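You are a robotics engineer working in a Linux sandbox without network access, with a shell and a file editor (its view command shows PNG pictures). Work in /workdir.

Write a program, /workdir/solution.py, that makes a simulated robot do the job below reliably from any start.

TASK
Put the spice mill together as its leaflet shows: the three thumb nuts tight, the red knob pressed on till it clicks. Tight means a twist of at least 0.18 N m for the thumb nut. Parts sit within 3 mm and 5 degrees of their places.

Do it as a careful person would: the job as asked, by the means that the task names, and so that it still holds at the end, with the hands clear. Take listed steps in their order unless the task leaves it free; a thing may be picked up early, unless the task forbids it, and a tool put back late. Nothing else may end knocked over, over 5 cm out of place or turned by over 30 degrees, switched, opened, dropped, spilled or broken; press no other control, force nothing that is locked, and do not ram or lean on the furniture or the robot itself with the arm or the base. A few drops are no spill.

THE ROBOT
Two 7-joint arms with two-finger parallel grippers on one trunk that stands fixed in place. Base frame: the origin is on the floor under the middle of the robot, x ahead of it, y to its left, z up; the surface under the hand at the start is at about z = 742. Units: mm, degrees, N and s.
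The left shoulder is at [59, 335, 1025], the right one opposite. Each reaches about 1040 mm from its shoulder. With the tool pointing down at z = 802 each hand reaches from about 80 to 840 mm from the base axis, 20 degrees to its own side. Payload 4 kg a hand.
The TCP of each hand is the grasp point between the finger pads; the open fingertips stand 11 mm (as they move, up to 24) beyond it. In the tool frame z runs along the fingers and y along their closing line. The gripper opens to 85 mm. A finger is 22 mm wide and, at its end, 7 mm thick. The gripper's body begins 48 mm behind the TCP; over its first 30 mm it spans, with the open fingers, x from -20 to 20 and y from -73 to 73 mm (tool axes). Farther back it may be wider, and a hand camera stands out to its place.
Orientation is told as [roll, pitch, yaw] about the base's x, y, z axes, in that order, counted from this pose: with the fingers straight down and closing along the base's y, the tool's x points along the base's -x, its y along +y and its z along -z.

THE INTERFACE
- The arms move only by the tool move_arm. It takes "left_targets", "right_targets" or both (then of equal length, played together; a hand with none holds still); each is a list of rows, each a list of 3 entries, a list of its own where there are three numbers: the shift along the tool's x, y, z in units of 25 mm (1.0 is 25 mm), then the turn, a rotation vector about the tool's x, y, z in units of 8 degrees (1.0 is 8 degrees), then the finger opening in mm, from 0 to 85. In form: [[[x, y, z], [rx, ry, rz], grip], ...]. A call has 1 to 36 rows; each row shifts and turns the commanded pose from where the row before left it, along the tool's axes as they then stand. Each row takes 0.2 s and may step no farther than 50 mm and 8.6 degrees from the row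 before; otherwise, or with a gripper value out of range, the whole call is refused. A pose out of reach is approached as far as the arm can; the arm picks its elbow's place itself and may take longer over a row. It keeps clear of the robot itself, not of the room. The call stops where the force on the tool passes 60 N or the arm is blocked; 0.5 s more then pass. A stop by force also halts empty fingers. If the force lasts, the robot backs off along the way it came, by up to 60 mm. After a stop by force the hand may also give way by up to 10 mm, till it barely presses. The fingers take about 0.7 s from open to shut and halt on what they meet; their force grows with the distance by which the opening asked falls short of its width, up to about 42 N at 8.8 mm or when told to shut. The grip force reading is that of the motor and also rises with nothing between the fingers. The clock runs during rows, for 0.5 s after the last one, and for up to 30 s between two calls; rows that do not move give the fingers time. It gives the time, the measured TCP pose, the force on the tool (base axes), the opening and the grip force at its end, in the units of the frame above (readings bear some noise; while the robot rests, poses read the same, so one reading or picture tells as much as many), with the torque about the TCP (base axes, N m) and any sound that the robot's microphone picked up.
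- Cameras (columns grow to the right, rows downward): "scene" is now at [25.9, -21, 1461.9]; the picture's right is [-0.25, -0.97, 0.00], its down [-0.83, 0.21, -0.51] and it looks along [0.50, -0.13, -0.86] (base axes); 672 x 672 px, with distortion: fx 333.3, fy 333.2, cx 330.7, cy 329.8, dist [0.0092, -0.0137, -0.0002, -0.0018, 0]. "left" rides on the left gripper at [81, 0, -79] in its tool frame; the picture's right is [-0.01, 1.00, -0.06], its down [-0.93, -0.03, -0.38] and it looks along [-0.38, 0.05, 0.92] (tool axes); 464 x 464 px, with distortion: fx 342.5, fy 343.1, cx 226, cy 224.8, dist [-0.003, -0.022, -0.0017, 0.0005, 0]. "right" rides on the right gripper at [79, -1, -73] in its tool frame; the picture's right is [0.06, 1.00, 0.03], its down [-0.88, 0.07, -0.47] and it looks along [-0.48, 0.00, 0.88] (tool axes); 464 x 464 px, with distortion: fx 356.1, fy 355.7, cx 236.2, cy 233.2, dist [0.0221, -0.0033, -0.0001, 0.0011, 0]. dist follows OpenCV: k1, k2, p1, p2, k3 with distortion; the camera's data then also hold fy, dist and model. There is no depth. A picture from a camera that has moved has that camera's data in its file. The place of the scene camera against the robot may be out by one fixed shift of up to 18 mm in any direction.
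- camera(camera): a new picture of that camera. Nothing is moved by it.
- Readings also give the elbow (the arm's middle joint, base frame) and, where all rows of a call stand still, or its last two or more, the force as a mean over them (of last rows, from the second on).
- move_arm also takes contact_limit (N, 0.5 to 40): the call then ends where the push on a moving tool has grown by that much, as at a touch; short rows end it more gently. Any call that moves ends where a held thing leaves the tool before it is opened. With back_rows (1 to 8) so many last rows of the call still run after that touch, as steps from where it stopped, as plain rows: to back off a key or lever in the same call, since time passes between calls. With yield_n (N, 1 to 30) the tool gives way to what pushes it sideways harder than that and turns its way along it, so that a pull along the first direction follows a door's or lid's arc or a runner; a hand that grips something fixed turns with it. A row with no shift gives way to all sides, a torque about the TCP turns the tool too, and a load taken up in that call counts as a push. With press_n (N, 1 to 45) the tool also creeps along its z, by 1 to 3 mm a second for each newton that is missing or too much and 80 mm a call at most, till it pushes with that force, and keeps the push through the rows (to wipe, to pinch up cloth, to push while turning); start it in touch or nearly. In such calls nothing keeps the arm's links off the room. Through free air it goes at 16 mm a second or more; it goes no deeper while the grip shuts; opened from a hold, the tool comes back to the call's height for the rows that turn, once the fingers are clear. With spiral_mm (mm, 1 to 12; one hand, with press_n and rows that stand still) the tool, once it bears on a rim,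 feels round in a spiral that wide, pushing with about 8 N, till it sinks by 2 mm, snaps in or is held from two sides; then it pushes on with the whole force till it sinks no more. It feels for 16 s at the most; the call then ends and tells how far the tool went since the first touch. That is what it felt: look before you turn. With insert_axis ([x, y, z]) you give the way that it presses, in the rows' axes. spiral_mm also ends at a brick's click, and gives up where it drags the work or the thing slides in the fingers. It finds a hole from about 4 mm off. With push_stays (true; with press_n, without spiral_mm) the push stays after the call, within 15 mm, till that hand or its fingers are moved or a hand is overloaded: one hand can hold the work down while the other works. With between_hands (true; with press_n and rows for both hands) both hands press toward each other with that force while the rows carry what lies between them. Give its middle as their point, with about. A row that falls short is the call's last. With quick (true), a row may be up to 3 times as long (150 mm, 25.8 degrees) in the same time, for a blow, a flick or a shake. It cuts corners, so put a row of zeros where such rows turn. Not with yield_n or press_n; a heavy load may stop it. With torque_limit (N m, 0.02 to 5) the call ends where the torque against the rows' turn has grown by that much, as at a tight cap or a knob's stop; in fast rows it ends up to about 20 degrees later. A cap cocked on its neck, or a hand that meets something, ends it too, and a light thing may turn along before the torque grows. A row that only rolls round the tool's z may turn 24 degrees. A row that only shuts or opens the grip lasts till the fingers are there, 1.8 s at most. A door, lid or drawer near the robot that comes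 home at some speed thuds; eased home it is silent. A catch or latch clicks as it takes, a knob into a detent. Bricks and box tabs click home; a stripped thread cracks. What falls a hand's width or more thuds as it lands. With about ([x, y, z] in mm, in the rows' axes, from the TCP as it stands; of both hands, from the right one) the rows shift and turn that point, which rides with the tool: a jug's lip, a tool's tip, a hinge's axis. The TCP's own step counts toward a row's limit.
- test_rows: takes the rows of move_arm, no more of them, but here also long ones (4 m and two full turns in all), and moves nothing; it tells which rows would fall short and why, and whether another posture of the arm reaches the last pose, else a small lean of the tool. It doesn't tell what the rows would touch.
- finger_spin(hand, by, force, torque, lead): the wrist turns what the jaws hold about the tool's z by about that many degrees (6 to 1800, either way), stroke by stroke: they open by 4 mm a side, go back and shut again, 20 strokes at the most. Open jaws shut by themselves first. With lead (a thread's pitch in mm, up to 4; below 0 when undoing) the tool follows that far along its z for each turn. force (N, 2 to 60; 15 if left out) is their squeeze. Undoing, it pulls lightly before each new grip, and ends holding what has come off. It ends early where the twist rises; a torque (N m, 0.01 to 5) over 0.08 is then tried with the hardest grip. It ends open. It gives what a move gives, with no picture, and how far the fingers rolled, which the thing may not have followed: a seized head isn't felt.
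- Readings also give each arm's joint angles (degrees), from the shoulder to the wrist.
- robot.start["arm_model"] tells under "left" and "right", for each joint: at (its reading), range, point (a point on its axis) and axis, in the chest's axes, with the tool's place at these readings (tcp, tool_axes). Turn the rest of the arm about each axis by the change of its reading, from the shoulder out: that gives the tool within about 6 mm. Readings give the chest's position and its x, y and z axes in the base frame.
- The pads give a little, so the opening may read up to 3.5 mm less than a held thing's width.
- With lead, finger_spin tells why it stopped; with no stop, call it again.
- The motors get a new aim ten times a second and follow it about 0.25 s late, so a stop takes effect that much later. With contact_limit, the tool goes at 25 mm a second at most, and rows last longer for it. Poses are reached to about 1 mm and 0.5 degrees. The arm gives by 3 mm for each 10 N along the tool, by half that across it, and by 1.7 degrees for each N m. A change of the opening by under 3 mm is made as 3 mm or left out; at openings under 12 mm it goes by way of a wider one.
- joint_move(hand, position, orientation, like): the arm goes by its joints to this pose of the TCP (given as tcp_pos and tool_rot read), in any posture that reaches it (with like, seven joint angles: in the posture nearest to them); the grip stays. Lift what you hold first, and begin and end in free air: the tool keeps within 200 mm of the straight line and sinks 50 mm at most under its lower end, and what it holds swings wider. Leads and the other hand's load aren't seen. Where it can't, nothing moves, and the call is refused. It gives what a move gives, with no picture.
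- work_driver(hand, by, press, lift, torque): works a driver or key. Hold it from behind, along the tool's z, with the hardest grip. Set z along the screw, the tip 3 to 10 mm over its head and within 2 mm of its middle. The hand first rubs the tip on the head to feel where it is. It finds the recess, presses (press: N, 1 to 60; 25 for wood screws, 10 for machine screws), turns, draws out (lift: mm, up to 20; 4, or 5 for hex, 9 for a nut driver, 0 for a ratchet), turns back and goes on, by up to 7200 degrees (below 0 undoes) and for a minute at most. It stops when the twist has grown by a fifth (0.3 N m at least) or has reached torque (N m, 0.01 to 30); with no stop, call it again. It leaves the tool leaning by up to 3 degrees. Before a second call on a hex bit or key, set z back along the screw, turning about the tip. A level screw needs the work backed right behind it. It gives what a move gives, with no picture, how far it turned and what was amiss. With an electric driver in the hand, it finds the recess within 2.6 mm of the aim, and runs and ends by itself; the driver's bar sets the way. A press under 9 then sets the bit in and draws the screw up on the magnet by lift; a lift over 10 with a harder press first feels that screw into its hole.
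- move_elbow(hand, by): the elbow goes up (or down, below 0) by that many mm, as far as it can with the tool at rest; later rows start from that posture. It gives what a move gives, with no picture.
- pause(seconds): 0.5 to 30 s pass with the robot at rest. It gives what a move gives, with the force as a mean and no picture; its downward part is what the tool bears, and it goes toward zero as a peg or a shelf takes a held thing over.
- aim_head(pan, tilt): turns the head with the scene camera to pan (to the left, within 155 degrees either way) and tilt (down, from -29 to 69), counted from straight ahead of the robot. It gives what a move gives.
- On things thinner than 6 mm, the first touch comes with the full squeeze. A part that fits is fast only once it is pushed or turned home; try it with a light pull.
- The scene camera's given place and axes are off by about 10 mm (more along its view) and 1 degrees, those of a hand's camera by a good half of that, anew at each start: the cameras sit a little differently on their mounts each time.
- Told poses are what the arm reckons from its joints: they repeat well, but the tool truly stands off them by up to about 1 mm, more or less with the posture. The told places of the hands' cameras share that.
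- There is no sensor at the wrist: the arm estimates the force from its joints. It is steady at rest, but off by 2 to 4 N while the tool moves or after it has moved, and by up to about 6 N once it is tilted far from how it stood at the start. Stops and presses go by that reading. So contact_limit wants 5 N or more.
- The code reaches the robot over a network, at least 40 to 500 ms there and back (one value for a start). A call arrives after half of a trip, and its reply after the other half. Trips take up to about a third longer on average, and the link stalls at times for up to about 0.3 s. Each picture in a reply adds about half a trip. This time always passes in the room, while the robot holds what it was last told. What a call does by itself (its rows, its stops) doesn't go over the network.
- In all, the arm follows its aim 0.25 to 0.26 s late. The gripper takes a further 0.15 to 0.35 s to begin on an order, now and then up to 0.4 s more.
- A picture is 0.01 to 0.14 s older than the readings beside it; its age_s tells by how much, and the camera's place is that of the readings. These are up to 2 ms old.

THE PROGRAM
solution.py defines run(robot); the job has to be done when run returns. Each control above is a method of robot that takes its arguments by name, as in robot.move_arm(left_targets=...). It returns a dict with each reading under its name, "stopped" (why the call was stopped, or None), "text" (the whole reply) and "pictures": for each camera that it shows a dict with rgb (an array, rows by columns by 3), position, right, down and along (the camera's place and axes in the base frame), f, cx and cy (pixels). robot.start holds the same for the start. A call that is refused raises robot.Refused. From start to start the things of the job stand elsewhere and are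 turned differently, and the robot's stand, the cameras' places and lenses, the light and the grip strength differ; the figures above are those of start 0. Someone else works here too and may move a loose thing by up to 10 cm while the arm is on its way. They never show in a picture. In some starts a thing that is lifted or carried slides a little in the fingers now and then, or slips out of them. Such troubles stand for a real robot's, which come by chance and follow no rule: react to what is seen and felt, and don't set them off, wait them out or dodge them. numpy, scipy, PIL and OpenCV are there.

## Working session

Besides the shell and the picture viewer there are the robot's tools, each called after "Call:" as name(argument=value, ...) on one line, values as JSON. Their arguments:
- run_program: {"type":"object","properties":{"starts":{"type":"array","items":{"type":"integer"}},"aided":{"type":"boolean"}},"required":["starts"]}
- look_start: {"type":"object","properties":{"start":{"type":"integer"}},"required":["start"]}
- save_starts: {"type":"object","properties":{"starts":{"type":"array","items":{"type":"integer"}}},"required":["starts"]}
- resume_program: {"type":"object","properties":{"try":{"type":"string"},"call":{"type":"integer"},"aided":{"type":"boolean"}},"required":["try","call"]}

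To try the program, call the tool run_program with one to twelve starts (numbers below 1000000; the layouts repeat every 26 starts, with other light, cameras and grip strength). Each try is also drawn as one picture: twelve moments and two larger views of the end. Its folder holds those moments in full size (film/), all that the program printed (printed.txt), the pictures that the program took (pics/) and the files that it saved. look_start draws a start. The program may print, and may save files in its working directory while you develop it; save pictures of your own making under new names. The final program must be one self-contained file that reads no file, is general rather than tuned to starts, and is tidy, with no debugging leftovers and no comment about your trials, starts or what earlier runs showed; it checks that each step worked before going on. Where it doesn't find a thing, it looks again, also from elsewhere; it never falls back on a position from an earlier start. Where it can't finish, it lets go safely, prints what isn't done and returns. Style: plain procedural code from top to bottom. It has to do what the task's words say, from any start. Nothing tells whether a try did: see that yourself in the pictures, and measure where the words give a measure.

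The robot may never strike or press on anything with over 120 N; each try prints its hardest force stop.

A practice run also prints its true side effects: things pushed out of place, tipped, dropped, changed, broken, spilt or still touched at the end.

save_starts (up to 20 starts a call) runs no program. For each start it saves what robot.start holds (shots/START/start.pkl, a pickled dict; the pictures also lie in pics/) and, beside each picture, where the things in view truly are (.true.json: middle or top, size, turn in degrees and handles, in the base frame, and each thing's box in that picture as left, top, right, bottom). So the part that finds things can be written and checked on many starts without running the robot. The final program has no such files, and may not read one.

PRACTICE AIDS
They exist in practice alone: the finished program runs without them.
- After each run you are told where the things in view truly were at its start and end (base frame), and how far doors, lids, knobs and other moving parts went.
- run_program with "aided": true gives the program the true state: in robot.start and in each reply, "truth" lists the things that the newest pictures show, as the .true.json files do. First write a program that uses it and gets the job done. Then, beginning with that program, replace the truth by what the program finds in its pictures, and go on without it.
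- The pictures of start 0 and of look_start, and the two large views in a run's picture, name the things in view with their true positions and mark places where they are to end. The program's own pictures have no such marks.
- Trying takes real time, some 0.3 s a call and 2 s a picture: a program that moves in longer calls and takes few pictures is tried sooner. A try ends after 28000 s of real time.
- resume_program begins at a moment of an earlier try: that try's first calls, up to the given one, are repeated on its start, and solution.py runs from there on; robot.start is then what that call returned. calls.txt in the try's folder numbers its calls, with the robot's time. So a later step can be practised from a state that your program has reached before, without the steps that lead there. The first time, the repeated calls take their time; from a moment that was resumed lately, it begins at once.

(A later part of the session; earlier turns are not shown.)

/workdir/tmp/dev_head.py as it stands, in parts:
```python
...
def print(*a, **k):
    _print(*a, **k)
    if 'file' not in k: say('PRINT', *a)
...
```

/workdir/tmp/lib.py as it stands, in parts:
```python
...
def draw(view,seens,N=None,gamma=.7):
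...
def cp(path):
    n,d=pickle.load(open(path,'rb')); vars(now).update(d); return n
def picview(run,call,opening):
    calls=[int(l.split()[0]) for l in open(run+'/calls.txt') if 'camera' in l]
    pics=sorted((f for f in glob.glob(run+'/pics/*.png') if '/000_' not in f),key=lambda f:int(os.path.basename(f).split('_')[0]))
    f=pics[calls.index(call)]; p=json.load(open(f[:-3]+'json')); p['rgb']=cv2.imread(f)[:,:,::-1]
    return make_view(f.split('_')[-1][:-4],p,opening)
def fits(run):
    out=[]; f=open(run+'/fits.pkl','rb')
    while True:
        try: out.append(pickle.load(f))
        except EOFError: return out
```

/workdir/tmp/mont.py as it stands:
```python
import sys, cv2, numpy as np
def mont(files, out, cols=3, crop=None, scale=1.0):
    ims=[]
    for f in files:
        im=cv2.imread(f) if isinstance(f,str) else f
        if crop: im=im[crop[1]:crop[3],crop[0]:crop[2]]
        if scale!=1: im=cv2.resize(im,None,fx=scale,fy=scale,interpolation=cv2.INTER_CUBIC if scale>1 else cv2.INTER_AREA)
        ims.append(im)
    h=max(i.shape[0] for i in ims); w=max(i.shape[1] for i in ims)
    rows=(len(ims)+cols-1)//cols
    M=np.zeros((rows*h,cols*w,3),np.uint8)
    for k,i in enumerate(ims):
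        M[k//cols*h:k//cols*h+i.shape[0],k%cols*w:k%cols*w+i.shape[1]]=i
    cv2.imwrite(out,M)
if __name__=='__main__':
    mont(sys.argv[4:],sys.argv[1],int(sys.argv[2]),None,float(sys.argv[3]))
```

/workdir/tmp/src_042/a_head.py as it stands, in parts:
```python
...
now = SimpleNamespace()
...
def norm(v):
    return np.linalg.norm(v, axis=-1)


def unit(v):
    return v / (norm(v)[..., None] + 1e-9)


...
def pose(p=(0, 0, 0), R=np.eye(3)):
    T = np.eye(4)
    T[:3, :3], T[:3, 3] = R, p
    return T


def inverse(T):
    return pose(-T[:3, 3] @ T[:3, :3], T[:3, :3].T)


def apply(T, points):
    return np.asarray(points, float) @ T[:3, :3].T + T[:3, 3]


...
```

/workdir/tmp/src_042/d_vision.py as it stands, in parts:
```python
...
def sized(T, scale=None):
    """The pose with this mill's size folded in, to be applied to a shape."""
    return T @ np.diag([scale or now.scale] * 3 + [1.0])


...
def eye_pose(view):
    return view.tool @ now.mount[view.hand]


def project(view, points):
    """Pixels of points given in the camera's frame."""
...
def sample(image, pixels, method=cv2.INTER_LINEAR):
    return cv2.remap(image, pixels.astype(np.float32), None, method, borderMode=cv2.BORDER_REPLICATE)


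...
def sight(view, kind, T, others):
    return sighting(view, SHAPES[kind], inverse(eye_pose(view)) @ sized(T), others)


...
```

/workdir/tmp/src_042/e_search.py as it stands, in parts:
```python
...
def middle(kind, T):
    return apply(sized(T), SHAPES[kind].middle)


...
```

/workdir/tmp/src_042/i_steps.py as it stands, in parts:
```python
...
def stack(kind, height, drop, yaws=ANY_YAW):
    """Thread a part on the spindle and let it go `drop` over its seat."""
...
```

Call:
run_program(starts=[64,65,66,67,68,69,70,71,72,73,74,75], aided=true)

```text
start 64: the program ran to its end; ended at 2016 s after 709 calls; force stops 0; side effects: none; picture: runs/042_start64/film.png
truly, at the start (base frame, mm): spice mill body middle [685.0, -139.0, 829.0], turned -92.0 degrees; mill drawer middle [523.0, 2.0, 766.0], turned -112.0 degrees; grinding ring middle [410.0, -330.0, 757.0], turned 169.0 degrees; grinding cone middle [727.0, 61.0, 763.0], turned 109.0 degrees; brass hopper middle [682.0, -349.0, 777.0], turned 177.0 degrees; spindle sleeve middle [535.0, 62.0, 769.0], turned -114.0 degrees; hopper cover middle [677.0, 101.0, 758.0], turned -97.0 degrees; crank middle [555.0, -143.0, 759.0], turned -119.0 degrees; thumb nut middle [627.0, 27.0, 755.0], turned 56.0 degrees; thumb nut middle [380.0, 38.0, 755.0], turned -59.0 degrees; thumb nut middle [470.0, -175.0, 755.0], turned -60.0 degrees; crank knob middle [718.0, 185.0, 760.0], turned 39.0 degrees; red napkin middle [712.0, 327.0, 772.0], its own corners [[763.0, 418.0, 749.0], [691.0, 358.0, 748.0], [694.0, 215.0, 748.0], [768.0, 365.0, 748.0]], 17% lying open
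truly, at the end (base frame, mm): spice mill body middle [629.0, -177.0, 829.0], turned -95.0 degrees; mill drawer middle [626.0, -176.0, 774.0], turned -95.0 degrees; brass hopper middle [639.0, -178.0, 842.0], turned 85.0 degrees; hopper cover middle [639.0, -177.0, 875.0], turned -59.0 degrees; crank middle [635.0, -219.0, 899.0], turned -96.0 degrees; thumb nut middle [639.0, -178.0, 905.0], turned 72.0 degrees; thumb nut middle [633.0, -248.0, 826.0], turned 149.0 degrees; thumb nut middle [646.0, -107.0, 826.0], turned -34.0 degrees; crank knob middle [631.0, -261.0, 913.0], turned 175.0 degrees; red napkin middle [712.0, 327.0, 772.0], its own corners [[763.0, 418.0, 749.0], [691.0, 358.0, 748.0], [694.0, 215.0, 748.0], [768.0, 365.0, 748.0]], 17% lying open; spice mill leaflet middle [934.0, -114.0, 885.0], turned -93.0 degrees
The mill is put together: the three nuts are tight and the knob has clicked.

start 65: the program ran to its end; ended at 1400 s after 576 calls; force stops 0; side effects: none; picture: runs/042_start65/film.png
truly, at the start (base frame, mm): spice mill body middle [582.0, -72.0, 814.0], turned 139.0 degrees; mill drawer middle [458.0, 250.0, 755.0], turned 103.0 degrees; grinding ring middle [772.0, 302.0, 747.0], turned -85.0 degrees; grinding cone middle [726.0, -13.0, 753.0], turned -135.0 degrees; brass hopper middle [715.0, -344.0, 766.0], turned 1.0 degrees; spindle sleeve middle [714.0, 244.0, 758.0], turned -57.0 degrees; hopper cover middle [628.0, 110.0, 748.0], turned -21.0 degrees; crank middle [407.0, -178.0, 749.0], turned -171.0 degrees; thumb nut middle [437.0, -29.0, 745.0], turned -28.0 degrees; thumb nut middle [562.0, -365.0, 745.0], turned 96.0 degrees; thumb nut middle [535.0, 80.0, 745.0], turned -59.0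 degrees; crank knob middle [644.0, 209.0, 750.0], turned -125.0 degrees
truly, at the end (base frame, mm): spice mill body middle [582.0, -72.0, 814.0], turned 139.0 degrees; mill drawer middle [584.0, -70.0, 763.0], turned 139.0 degrees; brass hopper middle [576.0, -80.0, 827.0], turned 139.0 degrees; hopper cover middle [575.0, -79.0, 857.0], turned 41.0 degrees; crank middle [547.0, -53.0, 879.0], turned 138.0 degrees; thumb nut middle [625.0, -123.0, 811.0], turned 171.0 degrees; thumb nut middle [575.0, -79.0, 885.0], turned -144.0 degrees; thumb nut middle [526.0, -35.0, 811.0], turned -61.0 degrees; crank knob middle [517.0, -27.0, 893.0], turned -73.0 degrees; red napkin middle [667.0, 441.0, 763.0], its own corners [[715.0, 533.0, 740.0], [644.0, 470.0, 739.0], [653.0, 328.0, 739.0], [721.0, 481.0, 739.0]], 17% lying open; spice mill leaflet middle [895.0, 65.0, 862.0], turned -90.0 degrees
The mill is put together: the three nuts are tight and the knob has clicked.

start 66: the program ran to its end; ended at 2203 s after 819 calls; force stops 0; side effects: none; picture: runs/042_start66/film.png
truly, at the start (base frame, mm): spice mill body middle [500.0, -56.0, 812.0], turned 28.0 degrees; mill drawer middle [429.0, 202.0, 751.0], turned -87.0 degrees; grinding ring middle [749.0, -4.0, 743.0], turned -68.0 degrees; grinding cone middle [670.0, 152.0, 749.0], turned 141.0 degrees; brass hopper middle [722.0, -360.0, 762.0], turned -7.0 degrees; spindle sleeve middle [887.0, 177.0, 754.0], turned 38.0 degrees; hopper cover middle [789.0, 292.0, 743.0], turned -179.0 degrees; crank middle [448.0, -393.0, 745.0], turned 151.0 degrees; thumb nut middle [674.0, -16.0, 741.0], turned -150.0 degrees; thumb nut middle [655.0, -258.0, 741.0], turned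 -37.0 degrees; thumb nut middle [659.0, -162.0, 741.0], turned -17.0 degrees; crank knob middle [605.0, 141.0, 746.0], turned -152.0 degrees; red napkin middle [657.0, 391.0, 758.0], its own corners [[704.0, 484.0, 735.0], [635.0, 420.0, 734.0], [645.0, 278.0, 734.0], [711.0, 432.0, 734.0]], 17% lying open
truly, at the end (base frame, mm): spice mill body middle [500.0, -56.0, 812.0], turned 28.0 degrees; mill drawer middle [501.0, -58.0, 759.0], turned 28.0 degrees; brass hopper middle [495.0, -47.0, 825.0], turned 28.0 degrees; hopper cover middle [495.0, -47.0, 857.0], turned 134.0 degrees; crank middle [530.0, -28.0, 880.0], turned 28.0 degrees; thumb nut middle [495.0, -47.0, 886.0], turned -140.0 degrees; thumb nut middle [555.0, -14.0, 809.0], turned 33.0 degrees; thumb nut middle [434.0, -79.0, 809.0], turned 139.0 degrees; crank knob middle [567.0, -9.0, 894.0], turned 149.0 degrees; red napkin middle [657.0, 391.0, 758.0], its own corners [[704.0, 484.0, 735.0], [635.0, 420.0, 734.0], [645.0, 278.0, 734.0], [711.0, 432.0, 734.0]], 17% lying open; spice mill leaflet middle [893.0, -42.0, 857.0], turned -90.0 degrees
Setback: the right hand did not get where it should: stopped in row 11 (right hand): the held thing left the tool; the commanded pose is now the measured one
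Setback: the right hand did not get where it should: stopped in row 8 (right hand): the held thing left the tool; the commanded pose is now the measured one
The mill is put together: the three nuts are tight and the knob has clicked.

start 67: the program ran to its end; ended at 1946 s after 703 calls; force stops 0; side effects: none; picture: runs/042_start67/film.png
truly, at the start (base frame, mm): spice mill body middle [504.0, -98.0, 822.0], turned -13.0 degrees; mill drawer middle [422.0, -286.0, 761.0], turned 46.0 degrees; grinding ring middle [457.0, -211.0, 753.0], turned -40.0 degrees; grinding cone middle [728.0, -174.0, 759.0], turned -143.0 degrees; brass hopper middle [693.0, -412.0, 771.0], turned -101.0 degrees; spindle sleeve middle [702.0, 73.0, 764.0], turned -150.0 degrees; hopper cover middle [934.0, -19.0, 753.0], turned 81.0 degrees; crank middle [660.0, -600.0, 755.0], turned 155.0 degrees; thumb nut middle [614.0, -195.0, 751.0], turned -172.0 degrees; thumb nut middle [497.0, 107.0, 751.0], turned 123.0 degrees; thumb nut middle [539.0, -333.0, 751.0], turned -141.0 degrees; crank knob middle [728.0, -228.0, 756.0], turned -108.0 degrees; red napkin middle [685.0, 187.0, 768.0], its own corners [[736.0, 277.0, 745.0], [664.0, 218.0, 744.0], [666.0, 75.0, 744.0], [741.0, 225.0, 744.0]], 17% lying open; spice mill leaflet middle [881.0, -283.0, 867.0], turned -89.0 degrees
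truly, at the end (base frame, mm): spice mill body middle [505.0, -97.0, 822.0], turned -13.0 degrees; mill drawer middle [504.0, -100.0, 769.0], turned -13.0 degrees; brass hopper middle [508.0, -88.0, 835.0], turned -13.0 degrees; hopper cover middle [507.0, -87.0, 866.0], turned 35.0 degrees; crank middle [546.0, -97.0, 889.0], turned -14.0 degrees; thumb nut middle [440.0, -72.0, 819.0], turned 60.0 degrees; thumb nut middle [507.0, -87.0, 895.0], turned 37.0 degrees; crank knob middle [586.0, -107.0, 903.0], turned 122.0 degrees; red napkin middle [685.0, 187.0, 768.0], its own corners [[736.0, 277.0, 745.0], [664.0, 218.0, 744.0], [666.0, 75.0, 744.0], [741.0, 225.0, 744.0]], 17% lying open; spice mill leaflet middle [881.0, -283.0, 867.0], turned -89.0 degrees
Setback: the left hand did not get where it should: stopped in row 8 (left hand): the held thing left the tool; the commanded pose is now the measured one
Setback: the right hand did not get where it should: stopped in row 18 (right hand): the held thing left the tool; the commanded pose is now the measured one
The mill is put together: the three nuts are tight and the knob has clicked.

start 68: the program ran to its end; ended at 2020 s after 762 calls; force stops 0; side effects: none; picture: runs/042_start68/film.png
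truly, at the start (base frame, mm): spice mill body middle [703.0, -11.0, 821.0], turned 107.0 degrees; mill drawer middle [517.0, 83.0, 765.0], turned -52.0 degrees; grinding ring middle [395.0, -105.0, 757.0], turned -83.0 degrees; grinding cone middle [832.0, 175.0, 763.0], turned -134.0 degrees; brass hopper middle [749.0, -311.0, 775.0], turned 79.0 degrees; spindle sleeve middle [507.0, 291.0, 767.0], turned 143.0 degrees; hopper cover middle [546.0, -88.0, 757.0], turned -132.0 degrees; crank middle [454.0, -367.0, 759.0], turned -43.0 degrees; thumb nut middle [557.0, -204.0, 755.0], turned 73.0 degrees; thumb nut middle [676.0, -237.0, 755.0], turned 143.0 degrees; thumb nut middle [645.0, 144.0, 755.0], turned 43.0 degrees; crank knob middle [697.0, 190.0, 760.0], turned -120.0 degrees
truly, at the end (base frame, mm): spice mill body middle [523.0, -96.0, 821.0], turned 105.0 degrees; brass hopper middle [513.0, -99.0, 833.0], turned 105.0 degrees; hopper cover middle [514.0, -99.0, 862.0], turned -143.0 degrees; crank middle [505.0, -63.0, 883.0], turned 104.0 degrees; thumb nut middle [530.0, -160.0, 818.0], turned -72.0 degrees; thumb nut middle [498.0, -37.0, 818.0], turned 16.0 degrees; thumb nut middle [514.0, -99.0, 889.0], turned -167.0 degrees; crank knob middle [495.0, -26.0, 897.0], turned -62.0 degrees; red napkin middle [738.0, 378.0, 773.0], its own corners [[793.0, 466.0, 750.0], [718.0, 410.0, 749.0], [714.0, 267.0, 749.0], [795.0, 413.0, 749.0]], 17% lying open; spice mill leaflet middle [914.0, -141.0, 873.0], turned -97.0 degrees
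Setback: the cone does not lie as it seemed to
Setback: the right hand did not get where it should: stopped in row 7 (right hand): the held thing left the tool; the commanded pose is now the measured one
The mill is put together: the three nuts are tight and the knob has clicked.

start 69: the program ran to its end; ended at 1941 s after 704 calls; force stops 0; side effects: none; picture: runs/042_start69/film.png
truly, at the start (base frame, mm): spice mill body middle [616.0, -74.0, 826.0], turned -96.0 degrees; mill drawer middle [666.0, 120.0, 766.0], turned 33.0 degrees; grinding ring middle [535.0, -285.0, 758.0], turned -177.0 degrees; grinding cone middle [582.0, 243.0, 764.0], turned -169.0 degrees; brass hopper middle [619.0, -272.0, 776.0], turned -71.0 degrees; spindle sleeve middle [532.0, 118.0, 769.0], turned 65.0 degrees; hopper cover middle [763.0, -178.0, 758.0], turned -131.0 degrees; crank middle [438.0, -238.0, 760.0], turned 63.0 degrees; thumb nut middle [492.0, -77.0, 756.0], turned -152.0 degrees; thumb nut middle [519.0, -195.0, 756.0], turned -118.0 degrees; thumb nut middle [707.0, 218.0, 756.0], turned 26.0 degrees; crank knob middle [447.0, 103.0, 761.0], turned 110.0 degrees; red napkin middle [664.0, 393.0, 773.0], its own corners [[710.0, 485.0, 750.0], [641.0, 422.0, 749.0], [652.0, 279.0, 749.0], [718.0, 433.0, 749.0]], 17% lying open
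truly, at the end (base frame, mm): spice mill body middle [616.0, -74.0, 826.0], turned -96.0 degrees; mill drawer middle [613.0, -73.0, 774.0], turned -97.0 degrees; brass hopper middle [626.0, -75.0, 838.0], turned -96.0 degrees; hopper cover middle [626.0, -75.0, 869.0], turned -163.0 degrees; crank middle [622.0, -114.0, 892.0], turned -97.0 degrees; thumb nut middle [619.0, -142.0, 823.0], turned 69.0 degrees; thumb nut middle [633.0, -9.0, 823.0], turned 8.0 degrees; thumb nut middle [626.0, -75.0, 898.0], turned -162.0 degrees; crank knob middle [617.0, -154.0, 905.0], turned -157.0 degrees; red napkin middle [664.0, 393.0, 773.0], its own corners [[710.0, 485.0, 750.0], [641.0, 422.0, 749.0], [652.0, 279.0, 749.0], [718.0, 433.0, 749.0]], 17% lying open; spice mill leaflet middle [901.0, -40.0, 877.0], turned -89.0 degrees
Setback: the right hand did not get where it should: stopped in row 8 (right hand): the held thing left the tool; the commanded pose is now the measured one
Setback: the right hand did not get where it should: stopped in row 6 (right hand): the held thing left the tool; the commanded pose is now the measured one
The mill is put together: the three nuts are tight and the knob has clicked.

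start 70: the program ran to its end; ended at 2073 s after 685 calls; force stops 0; side effects: none; picture: runs/042_start70/film.png
truly, at the start (base frame, mm): spice mill body middle [657.0, -22.0, 826.0], turned -33.0 degrees; mill drawer middle [587.0, 238.0, 762.0], turned -86.0 degrees; grinding ring middle [636.0, -331.0, 754.0], turned -82.0 degrees; grinding cone middle [700.0, 96.0, 760.0], turned -8.0 degrees; brass hopper middle [687.0, -207.0, 773.0], turned -159.0 degrees; spindle sleeve middle [732.0, 261.0, 765.0], turned -100.0 degrees; hopper cover middle [818.0, 329.0, 754.0], turned -155.0 degrees; crank middle [454.0, 58.0, 756.0], turned -50.0 degrees; thumb nut middle [474.0, -124.0, 751.0], turned -174.0 degrees; thumb nut middle [535.0, -235.0, 751.0], turned -14.0 degrees; thumb nut middle [730.0, 180.0, 751.0], turned -78.0 degrees; crank knob middle [413.0, 232.0, 757.0], turned -83.0 degrees; red napkin middle [644.0, 448.0, 769.0], its own corners [[687.0, 542.0, 746.0], [620.0, 477.0, 745.0], [635.0, 335.0, 745.0], [696.0, 490.0, 745.0]], 17% lying open
truly, at the end (base frame, mm): spice mill body middle [519.0, 2.0, 826.0], turned -30.0 degrees; mill drawer middle [518.0, -1.0, 771.0], turned -30.0 degrees; brass hopper middle [525.0, 11.0, 840.0], turned -29.0 degrees; hopper cover middle [524.0, 12.0, 873.0], turned -97.0 degrees; crank middle [561.0, -9.0, 896.0], turned -30.0 degrees; thumb nut middle [586.0, -24.0, 823.0], turned 153.0 degrees; thumb nut middle [462.0, 47.0, 823.0], turned -58.0 degrees; thumb nut middle [524.0, 11.0, 903.0], turned -174.0 degrees; crank knob middle [598.0, -31.0, 911.0], turned 105.0 degrees; red napkin middle [644.0, 448.0, 769.0], its own corners [[687.0, 542.0, 746.0], [620.0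, 477.0, 745.0], [635.0, 335.0, 745.0], [696.0, 490.0, 745.0]], 17% lying open; spice mill leaflet middle [900.0, 20.0, 875.0], turned -89.0 degrees
The mill is put together: the three nuts are tight and the knob has clicked.

start 71: the program ran to its end; ended at 1836 s after 750 calls; force stops 0; side effects: none; picture: runs/042_start71/film.png
truly, at the start (base frame, mm): spice mill body middle [436.0, -138.0, 821.0], turned -135.0 degrees; mill drawer middle [621.0, -97.0, 760.0], turned -84.0 degrees; grinding ring middle [545.0, -349.0, 752.0], turned 118.0 degrees; grinding cone middle [774.0, 32.0, 758.0], turned -110.0 degrees; brass hopper middle [750.0, -415.0, 771.0], turned 119.0 degrees; spindle sleeve middle [600.0, -163.0, 763.0], turned 3.0 degrees; hopper cover middle [480.0, 151.0, 752.0], turned 22.0 degrees; crank middle [726.0, -250.0, 754.0], turned -115.0 degrees; thumb nut middle [480.0, -330.0, 750.0], turned 107.0 degrees; thumb nut middle [717.0, 45.0, 750.0], turned -6.0 degrees; thumb nut middle [591.0, -248.0, 750.0], turned -69.0 degrees; crank knob middle [699.0, 223.0, 755.0], turned -9.0 degrees; red napkin middle [650.0, 325.0, 767.0], its own corners [[693.0, 419.0, 744.0], [626.0, 353.0, 743.0], [641.0, 211.0, 743.0], [702.0, 368.0, 743.0]], 17% lying open
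truly, at the end (base frame, mm): spice mill body middle [437.0, -139.0, 821.0], turned -135.0 degrees; mill drawer middle [435.0, -137.0, 768.0], turned -135.0 degrees; brass hopper middle [444.0, -147.0, 834.0], turned 45.0 degrees; hopper cover middle [444.0, -147.0, 866.0], turned -147.0 degrees; crank middle [415.0, -174.0, 888.0], turned -136.0 degrees; thumb nut middle [395.0, -194.0, 818.0], turned 22.0 degrees; thumb nut middle [444.0, -146.0, 894.0], turned 3.0 degrees; thumb nut middle [492.0, -98.0, 818.0], turned 9.0 degrees; crank knob middle [386.0, -203.0, 902.0], turned 60.0 degrees; red napkin middle [653.0, 324.0, 763.0], its own corners [[693.0, 420.0, 745.0], [626.0, 353.0, 743.0], [642.0, 211.0, 743.0], [704.0, 371.0, 743.0]], 17% lying open; spice mill leaflet middle [909.0, -93.0, 869.0], turned -88.0 degrees
Setback: the left hand did not get where it should: stopped in row 6 (left hand): the held thing left the tool; the commanded pose is now the measured one
Setback: the right hand did not get where it should: stopped in row 15 (right hand): the held thing left the tool; the commanded pose is now the measured one
The mill is put together: the three nuts are tight and the knob has clicked.

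start 72: the program ran to its end; ended at 1976 s after 728 calls; force stops 0; side effects: none; picture: runs/042_start72/film.png
truly, at the start (base frame, mm): spice mill body middle [641.0, -249.0, 826.0], turned -106.0 degrees; mill drawer middle [537.0, -75.0, 764.0], turned 45.0 degrees; grinding ring middle [549.0, -402.0, 755.0], turned 86.0 degrees; grinding cone middle [659.0, 48.0, 761.0], turned -105.0 degrees; brass hopper middle [683.0, -469.0, 775.0], turned 94.0 degrees; spindle sleeve middle [765.0, -256.0, 767.0], turned -86.0 degrees; hopper cover middle [748.0, -99.0, 756.0], turned 161.0 degrees; crank middle [408.0, -250.0, 757.0], turned 74.0 degrees; thumb nut middle [721.0, 12.0, 753.0], turned 165.0 degrees; thumb nut middle [510.0, -264.0, 753.0], turned -7.0 degrees; thumb nut middle [784.0, -383.0, 753.0], turned 75.0 degrees; crank knob middle [422.0, 61.0, 758.0], turned 155.0 degrees; red napkin middle [746.0, 234.0, 770.0], its own corners [[801.0, 321.0, 747.0], [726.0, 265.0, 746.0], [721.0, 122.0, 746.0], [803.0, 268.0, 746.0]], 17% lying open
truly, at the end (base frame, mm): spice mill body middle [641.0, -249.0, 826.0], turned -106.0 degrees; mill drawer middle [638.0, -247.0, 772.0], turned -106.0 degrees; brass hopper middle [652.0, -252.0, 840.0], turned 74.0 degrees; hopper cover middle [651.0, -252.0, 872.0], turned 127.0 degrees; crank middle [640.0, -291.0, 895.0], turned -106.0 degrees; thumb nut middle [632.0, -319.0, 823.0], turned -89.0 degrees; thumb nut middle [670.0, -184.0, 823.0], turned 47.0 degrees; thumb nut middle [651.0, -252.0, 902.0], turned -34.0 degrees; crank knob middle [629.0, -332.0, 910.0], turned 61.0 degrees; red napkin middle [746.0, 234.0, 770.0], its own corners [[801.0, 321.0, 747.0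], [726.0, 265.0, 746.0], [721.0, 122.0, 746.0], [803.0, 268.0, 746.0]], 17% lying open
Setback: the nut is not in the fingers
Setback: the nut is not in the fingers
Setback: the right hand did not get where it should: stopped in row 12 (right hand): the held thing left the tool; the commanded pose is now the measured one
The mill is put together: the three nuts are tight and the knob has clicked.

start 73: the program ran to its end; ended at 1559 s after 634 calls; force stops 0; side effects: none; picture: runs/042_start73/film.png
truly, at the start (base frame, mm): spice mill body middle [571.0, -82.0, 823.0], turned -80.0 degrees; mill drawer middle [704.0, 36.0, 764.0], turned -104.0 degrees; grinding ring middle [719.0, -481.0, 756.0], turned -153.0 degrees; grinding cone middle [429.0, 204.0, 762.0], turned 19.0 degrees; brass hopper middle [835.0, -345.0, 774.0], turned -41.0 degrees; spindle sleeve middle [726.0, -115.0, 766.0], turned -157.0 degrees; hopper cover middle [857.0, 285.0, 756.0], turned 108.0 degrees; crank middle [637.0, -237.0, 758.0], turned -88.0 degrees; thumb nut middle [602.0, 94.0, 754.0], turned -161.0 degrees; thumb nut middle [508.0, -275.0, 754.0], turned -140.0 degrees; thumb nut middle [600.0, -266.0, 754.0], turned -130.0 degrees; crank knob middle [692.0, -130.0, 759.0], turned -78.0 degrees; red napkin middle [715.0, 375.0, 771.0], its own corners [[762.0, 467.0, 748.0], [692.0, 405.0, 747.0], [701.0, 262.0, 747.0], [769.0, 415.0, 747.0]], 17% lying open
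truly, at the end (base frame, mm): spice mill body middle [571.0, -82.0, 823.0], turned -79.0 degrees; mill drawer middle [568.0, -84.0, 771.0], turned -79.0 degrees; brass hopper middle [581.0, -79.0, 835.0], turned -79.0 degrees; hopper cover middle [582.0, -80.0, 866.0], turned 0.0 degrees; crank middle [589.0, -118.0, 887.0], turned -79.0 degrees; thumb nut middle [581.0, -80.0, 893.0], turned -177.0 degrees; thumb nut middle [594.0, -145.0, 820.0], turned 147.0 degrees; thumb nut middle [568.0, -15.0, 820.0], turned -105.0 degrees; crank knob middle [596.0, -157.0, 901.0], turned -124.0 degrees; red napkin middle [715.0, 375.0, 771.0], its own corners [[762.0, 467.0, 748.0], [692.0, 405.0, 747.0], [701.0, 262.0, 747.0], [769.0, 415.0, 747.0]], 17% lying open; spice mill leaflet middle [937.0, -49.0, 888.0], turned -91.0 degrees
The mill is put together: the three nuts are tight and the knob has clicked.

start 74: the program ran to its end; ended at 1580 s after 646 calls; force stops 0; side effects: none; picture: runs/042_start74/film.png
truly, at the start (base frame, mm): spice mill body middle [673.0, -75.0, 806.0], turned 108.0 degrees; mill drawer middle [794.0, 226.0, 749.0], turned 170.0 degrees; grinding ring middle [495.0, 10.0, 742.0], turned 177.0 degrees; grinding cone middle [525.0, 239.0, 747.0], turned 31.0 degrees; brass hopper middle [739.0, -413.0, 759.0], turned 175.0 degrees; spindle sleeve middle [599.0, 62.0, 752.0], turned -52.0 degrees; hopper cover middle [492.0, -145.0, 742.0], turned 23.0 degrees; crank middle [465.0, -258.0, 743.0], turned -104.0 degrees; thumb nut middle [723.0, -232.0, 740.0], turned 43.0 degrees; thumb nut middle [463.0, -71.0, 740.0], turned 19.0 degrees; thumb nut middle [560.0, -315.0, 740.0], turned 144.0 degrees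; crank knob middle [721.0, 102.0, 745.0], turned -148.0 degrees; red napkin middle [652.0, 355.0, 758.0], its own corners [[692.0, 451.0, 735.0], [627.0, 383.0, 734.0], [647.0, 242.0, 734.0], [702.0, 400.0, 734.0]], 17% lying open
truly, at the end (base frame, mm): spice mill body middle [597.0, -96.0, 806.0], turned 108.0 degrees; mill drawer middle [600.0, -95.0, 757.0], turned 108.0 degrees; brass hopper middle [587.0, -98.0, 817.0], turned 108.0 degrees; hopper cover middle [588.0, -99.0, 847.0], turned 87.0 degrees; crank middle [577.0, -64.0, 867.0], turned 107.0 degrees; thumb nut middle [588.0, -99.0, 873.0], turned 3.0 degrees; thumb nut middle [569.0, -39.0, 803.0], turned 60.0 degrees; thumb nut middle [607.0, -159.0, 803.0], turned -98.0 degrees; crank knob middle [566.0, -27.0, 881.0], turned -13.0 degrees; red napkin middle [652.0, 355.0, 758.0], its own corners [[692.0, 451.0, 735.0], [627.0, 383.0, 734.0], [647.0, 242.0, 734.0], [702.0, 400.0, 734.0]], 17% lying open; spice mill leaflet middle [915.0, -61.0, 876.0], turned -86.0 degrees
Setback: the nut is not in the fingers
The mill is put together: the three nuts are tight and the knob has clicked.

start 75: the program ran to its end; ended at 1990 s after 754 calls; force stops 0; side effects: none; picture: runs/042_start75/film.png
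truly, at the start (base frame, mm): spice mill body middle [683.0, -128.0, 828.0], turned -75.0 degrees; mill drawer middle [477.0, -19.0, 766.0], turned -67.0 degrees; grinding ring middle [758.0, 48.0, 758.0], turned 3.0 degrees; grinding cone middle [437.0, 114.0, 764.0], turned -16.0 degrees; brass hopper middle [433.0, -133.0, 777.0], turned -7.0 degrees; spindle sleeve middle [569.0, 176.0, 769.0], turned -176.0 degrees; hopper cover middle [662.0, 136.0, 758.0], turned 118.0 degrees; crank middle [380.0, -400.0, 760.0], turned 0.0 degrees; thumb nut middle [572.0, 102.0, 756.0], turned -163.0 degrees; thumb nut middle [535.0, 72.0, 756.0], turned 61.0 degrees; thumb nut middle [601.0, -373.0, 756.0], turned -143.0 degrees; crank knob middle [815.0, 72.0, 761.0], turned 147.0 degrees; red napkin middle [747.0, 330.0, 773.0], its own corners [[805.0, 417.0, 750.0], [728.0, 362.0, 749.0], [721.0, 219.0, 749.0], [806.0, 364.0, 749.0]], 17% lying open
truly, at the end (base frame, mm): spice mill body middle [508.0, -158.0, 828.0], turned -78.0 degrees; mill drawer middle [505.0, -159.0, 774.0], turned -78.0 degrees; brass hopper middle [517.0, -156.0, 840.0], turned -78.0 degrees; hopper cover middle [517.0, -155.0, 872.0], turned 149.0 degrees; crank middle [526.0, -195.0, 895.0], turned -79.0 degrees; thumb nut middle [518.0, -156.0, 901.0], turned -154.0 degrees; thumb nut middle [504.0, -88.0, 824.0], turned -158.0 degrees; thumb nut middle [532.0, -223.0, 824.0], turned -5.0 degrees; crank knob middle [534.0, -236.0, 909.0], turned 100.0 degrees; spice mill leaflet middle [929.0, -128.0, 891.0], turned -96.0 degrees; red napkin middle [747.0, 330.0, 773.0], its own corners [[805.0, 417.0, 750.0], [728.0, 362.0, 749.0], [721.0, 219.0, 749.0], [806.0, 364.0, 749.0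]], 17% lying open
Setback: the left hand did not get where it should: stopped in row 20 (left hand): the held thing left the tool; the commanded pose is now the measured one
Setback: the drawer does not lie as it seemed to
Setback: the cover is not in the fingers
The mill is put together: the three nuts are tight and the knob has clicked.
```

```bash
cd /workdir && python3 tmp/chk.py runs/042_*; grep -h "calibration" runs/042_*/log.txt; for r in runs/042_*; do echo $r; grep -E "heard" $r/log.txt | cut -c1-140; done
```

```text
042_start64 s1.06 11 dra 0.7 rin 1.3 con 0.7 sle 1.1 hop 0.6 cov 1.0 cra 1.3 nut 0.5 nut 0.6 nut 0.7 kno 1.3
042_start65 s0.98 11 dra 0.3 rin 0.8 con 0.9 sle 1.2 hop 1.4 cov 0.8 cra 1.3 nut 0.4 nut 1.2 nut 0.9 kno 1.5
042_start66 s1.02 11 dra 0.8 rin 1.2 con 1.1 sle 1.3 ![-1.   0.5  0.7] t180 hop 0.7 cov 0.6 cra 1.3 nut 0.6 nut 1.0 nut 0.8 kno 2.2 ![-0.7  1.8  1.1] t0.0
042_start67 s1.02 11 dra 0.3 rin 0.7 con 0.6 sle 1.0 hop 1.4 cov 0.4 cra 1.1 nut 0.7 nut 1.1 nut 0.3 kno 0.7
042_start68 s0.95 11 dra 0.8 rin 1.3 con 0.7 sle 0.7 hop 1.3 cov 0.6 cra 1.1 nut 0.5 nut 0.6 nut 0.7 kno 2.1
042_start69 s1.00 11 dra 0.7 rin 0.5 con 0.5 sle 0.5 ![-0.1  0.   0.5] t180 hop 0.1 cov 0.4 cra 0.6 nut 0.6 nut 0.3 nut 0.5 kno 1.5
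042_start70 s1.07 11 dra 0.8 rin 1.2 con 0.9 sle 0.8 hop 1.3 cov 0.9 cra 0.8 nut 0.3 nut 0.7 nut 0.7 kno 2.3 ![-0.6  2.2  0.5] t0.0
042_start71 s1.02 11 dra 0.2 rin 0.7 con 0.6 sle 0.9 hop 1.1 cov 1.1 cra 1.1 nut 0.4 nut 1.1 nut 0.4 kno 1.2
042_start72 s1.05 11 dra 1.2 rin 1.2 con 1.0 sle 0.8 hop 1.6 cov 0.4 cra 0.8 nut 0.5 nut 0.5 nut 0.9 kno 3.1 ![-0.8  2.8  1. ] t0.0
042_start73 s0.98 11 dra 1.7 rin 0.5 con 0.6 sle 0.4 hop 1.2 cov 1.4 cra 1.1 nut 0.4 nut 0.7 nut 0.6 kno 2.4 ![-0.4  2.4  0.2] t0.0
042_start74 s0.94 11 dra 0.4 rin 0.2 con 0.5 sle 0.5 hop 1.6 cov 0.2 cra 1.0 nut 0.6 nut 0.5 nut 0.4 kno 0.9
042_start75 s1.03 11 dra 0.7 rin 0.9 con 0.5 sle 1.4 hop 1.0 cov 1.4 cra 0.7 nut 1.2 nut 1.0 nut 0.3 kno 1.1
  71  152 calibration 0.54 1.05 [ 695.05 -139.77  749.  ]
  72  127 calibration 0.57 0.98 [575.17 -79.13 738.98]
  71  130 calibration 0.6 1.02 [494.77 -46.96 733.24]
  68  139 calibration 0.59 1.02 [507.13 -87.53 743.59]
  71  139 calibration 0.59 0.95 [694.5  -14.39 747.88]
  71  135 calibration 0.59 1.0 [626.67 -75.29 749.03]
  75  177 calibration 0.58 1.06 [662.1  -13.31 744.98]
  70  124 calibration 0.58 1.02 [ 443.21 -145.08  742.98]
  71  151 calibration 0.59 1.05 [ 651.55 -251.28  746.2 ]
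  70  138 calibration 0.58 0.98 [580.82 -80.24 747.33]
  71  127 calibration 0.58 0.94 [663.37 -78.38 732.09]
  66  127 calibration 0.53 1.02 [ 693.25 -125.5   749.39]
runs/042_start64
 686 1898    > move_arm {'press_n': 25} heard: snap [-2.5, -2.8, 25.2]
runs/042_start65
 553 1316    > move_arm {'press_n': 17} heard: snap [-2.3, -0.5, 16.8]
runs/042_start66
 794 2104    > move_arm {'press_n': 17} heard: snap [-1.1, 2.2, 17.1]
runs/042_start67
  82  213    > move_arm {} heard: thud | stopped in row 8 (left hand): the held thing left the tool; the commanded pose is now the measured 
 681 1862    > move_arm {'press_n': 25} heard: snap [-6.1, -1.8, 25.0]
runs/042_start68
 733 1914    > move_arm {'press_n': 25} heard: snap [-3.3, 3.5, 24.6]
runs/042_start69
 677 1815    > move_arm {'press_n': 25} heard: snap [-5.2, -2.5, 24.4]
runs/042_start70
 663 1985    > move_arm {'press_n': 17} heard: snap [-3.1, -0.1, 16.5]
runs/042_start71
 722 1749    > move_arm {'press_n': 17} heard: snap [-1.4, 7.8, 17.3]
runs/042_start72
 705 1890    > move_arm {'press_n': 25} heard: snap [-4.2, 1.0, 24.7]
runs/042_start73
 613 1482    > move_arm {'press_n': 17} heard: snap [-3.7, -0.1, 16.8]
runs/042_start74
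 617 1484    > move_arm {'press_n': 17} heard: snap [-4.6, -5.0, 15.3]
runs/042_start75
 731 1886    > move_arm {'press_n': 25} heard: snap [-7.3, -2.0, 24.6]
```

```bash
cd /workdir && grep -E "sleeve|PRINT" runs/042_start69/log.txt | cut -c1-150 | head -70; ls runs/042_start69/*sleeve* | wc -l
```

```text
 168  380   fit 62 look_at sleeve 0.61 [-0.16 -0.28 -0.04] [ 0. -0.  0.] true [-1.   0.2  0.5] tilt 0
 168  380   fit 63 look_at sleeve 0.61 [-0.03  0.01 -0.1 ] [ 0. -0.  0.] true [-1.   0.2  0.6] tilt 0
 171  385   fit 64 look_at sleeve 0.63 [-0.46  0.08 -0.03] [ 0. -0.  0.] true [-1.3  0.1  0.6] tilt 0
 171  385   fit 65 look_at sleeve 0.64 [-0.17 -0.03 -0.26] [ 0. -0.  0.] true [-1.2  0.1  0.8] tilt 0
 175  392   fit 66 measure_hold sleeve 0.52 [-0.22  0.06 -0.01] [-0.    0.02  0.  ] true [-1.  -0.4 -0.2] tilt 0
 175  392   fit 67 measure_hold sleeve 0.52 [ 0.06 -0.09  0.54] [-0.16 -0.29 -0.  ] true [-0.5 -0.6  3.2] tilt 0
 175  392    hold sleeve 0.0 0.52 0.52 [-0.68  0.27 -3.47] 0.31
 176  394 PRINT Setback: the right hand did not get where it should: stopped in row 8 (right hand): the held thing left the tool; the commanded pose i
 197  438   fit 68 inspect sleeve 0.69 [-0.21 -0.03 -0.11] [-0.    0.    0.08] true [-0.1 -0.4  0.4] tilt 90
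 197  438   fit 69 inspect sleeve 0.69 [-0.21 -0.03 -0.11] [-0.    0.    0.08] true [-0.1 -0.4  0.4] tilt 90
 197  438   fit 70 fit_leaning sleeve 0.70 [-0.01  0.   -0.59] [ 0.59 -0.22 -0.21] true [-0.1 -0.4  0.5] tilt 90
 197  438   fit 71 fit_leaning sleeve 0.69 [-0.    0.   -0.57] [-0.08  0.03 -0.01] true [-0.1 -0.4  0.5] tilt 90
 197  438   fit 72 fit_leaning sleeve 0.70 [-0.01 -0.    0.9 ] [ 0.52 -0.19  0.14] true [-0.1 -0.4  0.5] tilt 90
 197  438 inspect sleeve 0.69 90.0 true [-0.1 -0.4  0.4] tilt 90
 199  447   fit 73 look_at sleeve 0.73 [ 0.21  0.03 -0.04] [-0.   0.  -0.2] true [-0.4 -1.2  0.4] tilt 90
 199  447   fit 74 look_at sleeve 0.73 [ 0.02  0.07 -0.07] [-0.    0.    0.01] true [-0.4 -1.3  0.5] tilt 90
 202  452   fit 75 look_at sleeve 0.75 [-0.46 -0.53  0.07] [-0.    0.    0.05] true [-0.7 -1.5  0.4] tilt 90
 202  452   fit 76 look_at sleeve 0.76 [-0.25 -0.41  0.2 ] [-0.    0.   -0.05] true [-0.5 -1.1  0.2] tilt 90
 211  463   fit 77 measure_hold sleeve 0.40 [-0.01 -0.48 -0.01] [-0.01  0.    0.01] true [-0.2 -1.3  0.5] tilt 90
 211  463   fit 78 measure_hold sleeve 0.39 [-0.14 -0.48  0.09] [ 0.04 -0.02  0.  ] true [-0.7 -2.5  0.9] tilt 90
 211  463    hold sleeve 0.0 0.4 0.39 [ 0.48  0.73 -0.42] 0.04
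 214  472   fit 79 measure_hold sleeve 0.49 [0.03 0.16 0.  ] [-0.02  0.01  0.  ] true [-0.1 -0.3  1.2] tilt 180
 214  472   fit 80 measure_hold sleeve 0.39 [0.02 0.09 0.39] [ 0.93 -0.34 -0.  ] true [-1.  -2.6  8.7] tilt 180
 214  472    hold sleeve 0.4 0.49 0.39 [ 0.85  2.44 -7.53] 2.03
 222  494   fit 81 look_at sleeve 0.75 [-0.3  -0.26 -0.01] [-0. -0.  0.] true [-0.5  0.1  0.3] tilt 180
 222  494   fit 82 look_at sleeve 0.75 [ 0.   -0.   -0.03] [-0. -0.  0.] true [-0.5  0.1  0.3] tilt 180
 225  498   fit 83 look_at sleeve 0.73 [-0.11 -0.06 -0.05] [ 0. -0.  0.] true [-0.4  0.1  0.4] tilt 180
 225  498   fit 84 look_at sleeve 0.77 [ 0.05  0.01 -0.14] [ 0. -0.  0.] true [-0.4  0.1  0.5] tilt 180
 235  512   fit 85 measure_hold sleeve 0.54 [-0.22 -0.52 -0.01] [-0.03 -0.02 -0.  ] true [-0.8  0.5  0.7] tilt 180
 235  512   fit 86 measure_hold sleeve 0.52 [-0.07  0.25  0.71] [ 0.06  0.03 -0.  ] true [-1.   0.9  4.5] tilt 180
 235  512    hold sleeve 0.0 0.54 0.52 [ 0.04 -0.99 -3.8 ] 0.04
 238  520   fit 87 measure_hold sleeve 0.38 [-0.04 -0.   -0.01] [ 0.01  0.02 -0.  ] true [-0.4  0.2 -0.1] tilt 180
 238  520   fit 88 measure_hold sleeve 0.22 [ 0.26 -0.08 -0.19] [-0.18 -0.46 -0.  ] true [-2.1  0.9  0. ] tilt 180
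 238  520    hold sleeve 0.54 0.38 0.22 [ 1.65 -0.64 -0.13] 5.53
 241  523   fit 89 measure_hold sleeve 0.29 [ 0.07  0.04 -0.01] [0. 0. 0.] true [-0.2  0.7  0.1] tilt 180
 241  523   fit 90 measure_hold sleeve 0.12 [ 0.21 -0.07 -0.21] [-0.25 -0.65  0.  ] true [-1.6  1.3  1.2] tilt 180
 241  523    hold sleeve 0.38 0.29 0.12 [ 1.54 -0.5  -1.14] 5.31
 250  537   fit 94 gap_of sleeve 0.44 [ 0.04 -0.31 -0.04] [-0.  0. -0.] true [-0.1 -0.1  3.3] tilt 180
 250  537    gap sleeve [-0.66  0.39 -3.04] 0.44
 250  537 DONE stack sleeve
 477 1263 PRINT Setback: the right hand did not get where it should: stopped in row 6 (right hand): the held thing left the tool; the commanded pose i
 698 1926 PRINT The mill is put together: the three nuts are tight and the knob has clicked.
30
```

```bash
cd /workdir && cat > tmp/x6.py <<'EOF'
exec(open('/workdir/tmp/lib.py').read())
run='runs/042_start69'; cp(run+'/cp_01.pkl'); ims=[]
for f in fits(run):
    if f['n'] in (64,66,73,75,77,79,83,85):
        v=picview(run,*f['views'][-1]); s=sight(v,f['kind'],f['F'],[]); s.pixels=s.pixels[[s.pixels[:,0].argmin(),s.pixels[:,0].argmax(),s.pixels[:,1].argmin(),s.pixels[:,1].argmax()]]
        ims.append(draw(v,[s],160,.5))
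mont(ims,'tmp/m.png',4)
EOF
python3 tmp/x6.py
```

```text
(no output)
```

View /workdir/tmp/m.png

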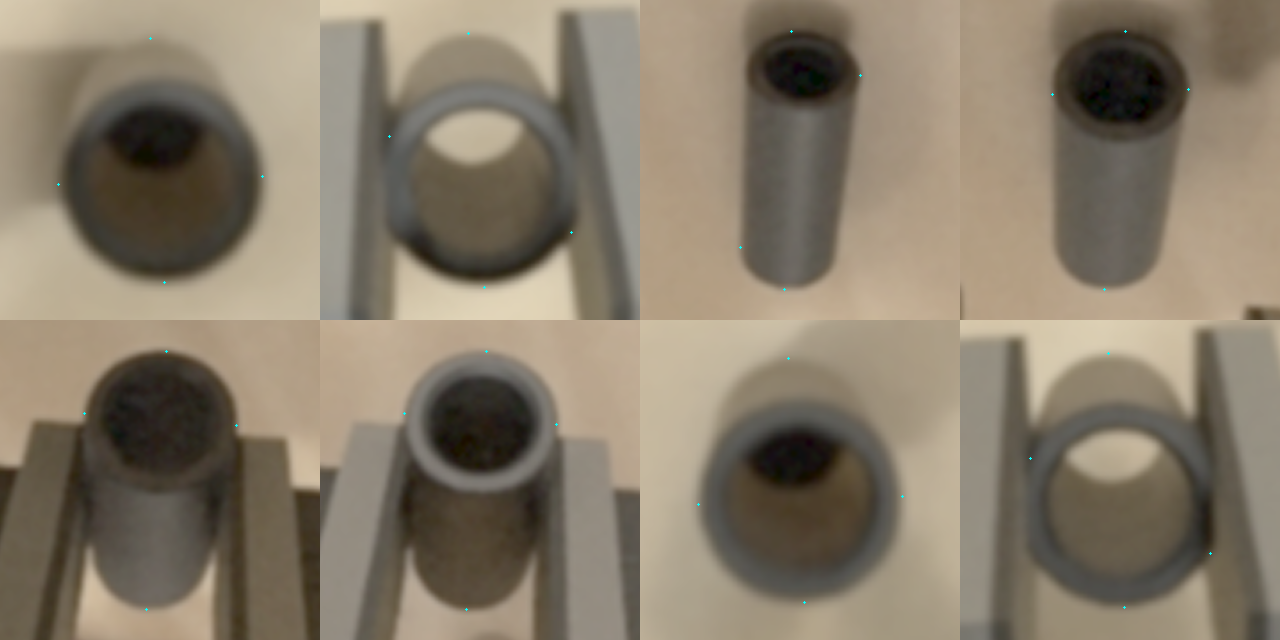

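```bash
cd /workdir && cat > tmp/x7.py <<'EOF'
exec(open('/workdir/tmp/lib.py').read())
import collections
kind=sys.argv[1]; H={'sleeve':39.4,'ring':17.8}[kind]; RO={'sleeve':7.9,'ring':19.9}[kind]
P=collections.defaultdict(list)
rs=np.arange(RO*.5,RO*1.2,.05)
for run in sorted(glob.glob('runs/04*')+glob.glob('runs/034*')+glob.glob('runs/029*')+glob.glob('runs/028*')):
    if not os.path.exists(run+'/cp_01.pkl'): continue
    cp(run+'/cp_01.pkl'); seen=set()
    if not hasattr(now,'leaflet') or now.leaflet is None: now.leaflet=pose()
    for f in fits(run):
        if f['kind']!=kind or f['who'] not in ('look_at','measure_hold') or len(f['views'])!=1 or f['views'][0] in seen: continue
        seen.add(f['views'][0])
        t=[t for t in f['truth'] if t['name'].endswith(kind)]
        if not t or norm(np.array(t[0]['centre'])-middle(kind,f['F']))>2.5 or abs(f['F'][2,2])<.95: continue
        try: v=picview(run,*f['views'][0])
        except Exception: continue
        F=f['F']; a=np.linspace(0,2*np.pi,90,endpoint=False)
        pts=np.stack([rs[:,None]*np.cos(a),rs[:,None]*np.sin(a),H+0*rs[:,None]*a],-1)
        cam=apply(inverse(eye_pose(v))@sized(F),pts)
        g=sample(v.mixed[...,0].copy(),project(v,cam),cv2.INTER_CUBIC)
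        d=abs(np.gradient(g,axis=0))
        k=rs<RO-1.0
        inner=np.median(rs[k][d[k].argmax(0)]); outer=np.median(rs[~k][d[~k].argmax(0)])
        P[f['who'],t[0]['tilt']>90].append((inner,outer,cam[...,2].mean()))
        if t[0]['tilt']>90: print(run,f['n'],f['who'],round(inner,2),round(outer,2),round(cam[...,2].mean()))
for k,v in P.items(): v=np.array(v); print(k,len(v),v.mean(0),v.std(0),np.percentile(v[:,0],[0,5,50,95,100]))
EOF
python3 tmp/x7.py sleeve; python3 tmp/x7.py ring
```

```text
runs/042_start66 91 measure_hold 6.75 8.52 125
runs/042_start66 97 measure_hold 5.5 7.95 114
runs/042_start66 99 measure_hold 5.6 7.9 114
runs/042_start66 101 measure_hold 5.75 7.95 114
runs/042_start69 79 measure_hold 6.15 7.9 113
runs/042_start69 81 look_at 6.0 8.0 174
runs/042_start69 83 look_at 6.25 7.95 129
runs/042_start69 85 measure_hold 5.45 8.0 103
runs/042_start69 87 measure_hold 6.22 7.8 103
runs/042_start69 89 measure_hold 6.2 7.8 103
('look_at', False) 118 [  5.94   7.97 153.51] [ 0.21  0.07 23.92] [5.5  5.6  5.94 6.25 6.47]
('measure_hold', False) 168 [  5.85   7.94 106.11] [0.31 0.1  7.62] [4.82 5.45 5.75 6.3  6.75]
('measure_hold', True) 8 [  5.95   7.98 111.13] [0.42 0.22 7.36] [5.45 5.47 5.95 6.57 6.75]
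('look_at', True) 2 [  6.12   7.97 151.63] [ 0.12  0.02 22.46] [6.   6.01 6.12 6.24 6.25]
('look_at', False) 131 [ 14.92  19.97 163.07] [ 0.82  0.12 23.42] [12.6  13.59 14.9  15.85 16.  ]
('measure_hold', False) 178 [ 13.99  19.93 115.43] [0.79 0.13 6.96] [11.28 12.35 14.2  15.17 15.95]
```

```bash
cd /workdir && cat > tmp/x6.py <<'EOF'
exec(open('/workdir/tmp/lib.py').read())
ims=[]
for run in ('runs/042_start69','runs/042_start66'):
  cp(run+'/cp_01.pkl'); seen=set()
  for f in fits(run):
    if f['kind']=='sleeve' and f['who'] in ('look_at','measure_hold','gap_of') and f['views'][-1] not in seen:
        seen.add(f['views'][-1])
        v=picview(run,*f['views'][-1]); F=f['F']
        t=[t for t in f['truth'] if t['name'].endswith('sleeve')]
        E=eye_pose(v); x=unit(np.cross(-E[:3,1],F[:3,2])); F=pose(F[:3,3],np.c_[x,np.cross(F[:3,2],x),F[:3,2]])
        g=np.linspace(-10,10,240); X,Y=np.meshgrid(g,-g)
        px=project(v,apply(inverse(E)@sized(F),np.dstack([X,Y,39.4+0*X])))
        im=(255*(sample(v.rgb,px,cv2.INTER_CUBIC)[...,::-1]/255.)**.55).astype(np.uint8).copy()
        cv2.putText(im,'%d %s'%(f['n'],t and t[0]['tilt']),(3,15),0,.5,(255,0,0)); ims.append(im)
mont(ims,'tmp/m.png',7)
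EOF
python3 tmp/x6.py
```

```text
(no output)
```

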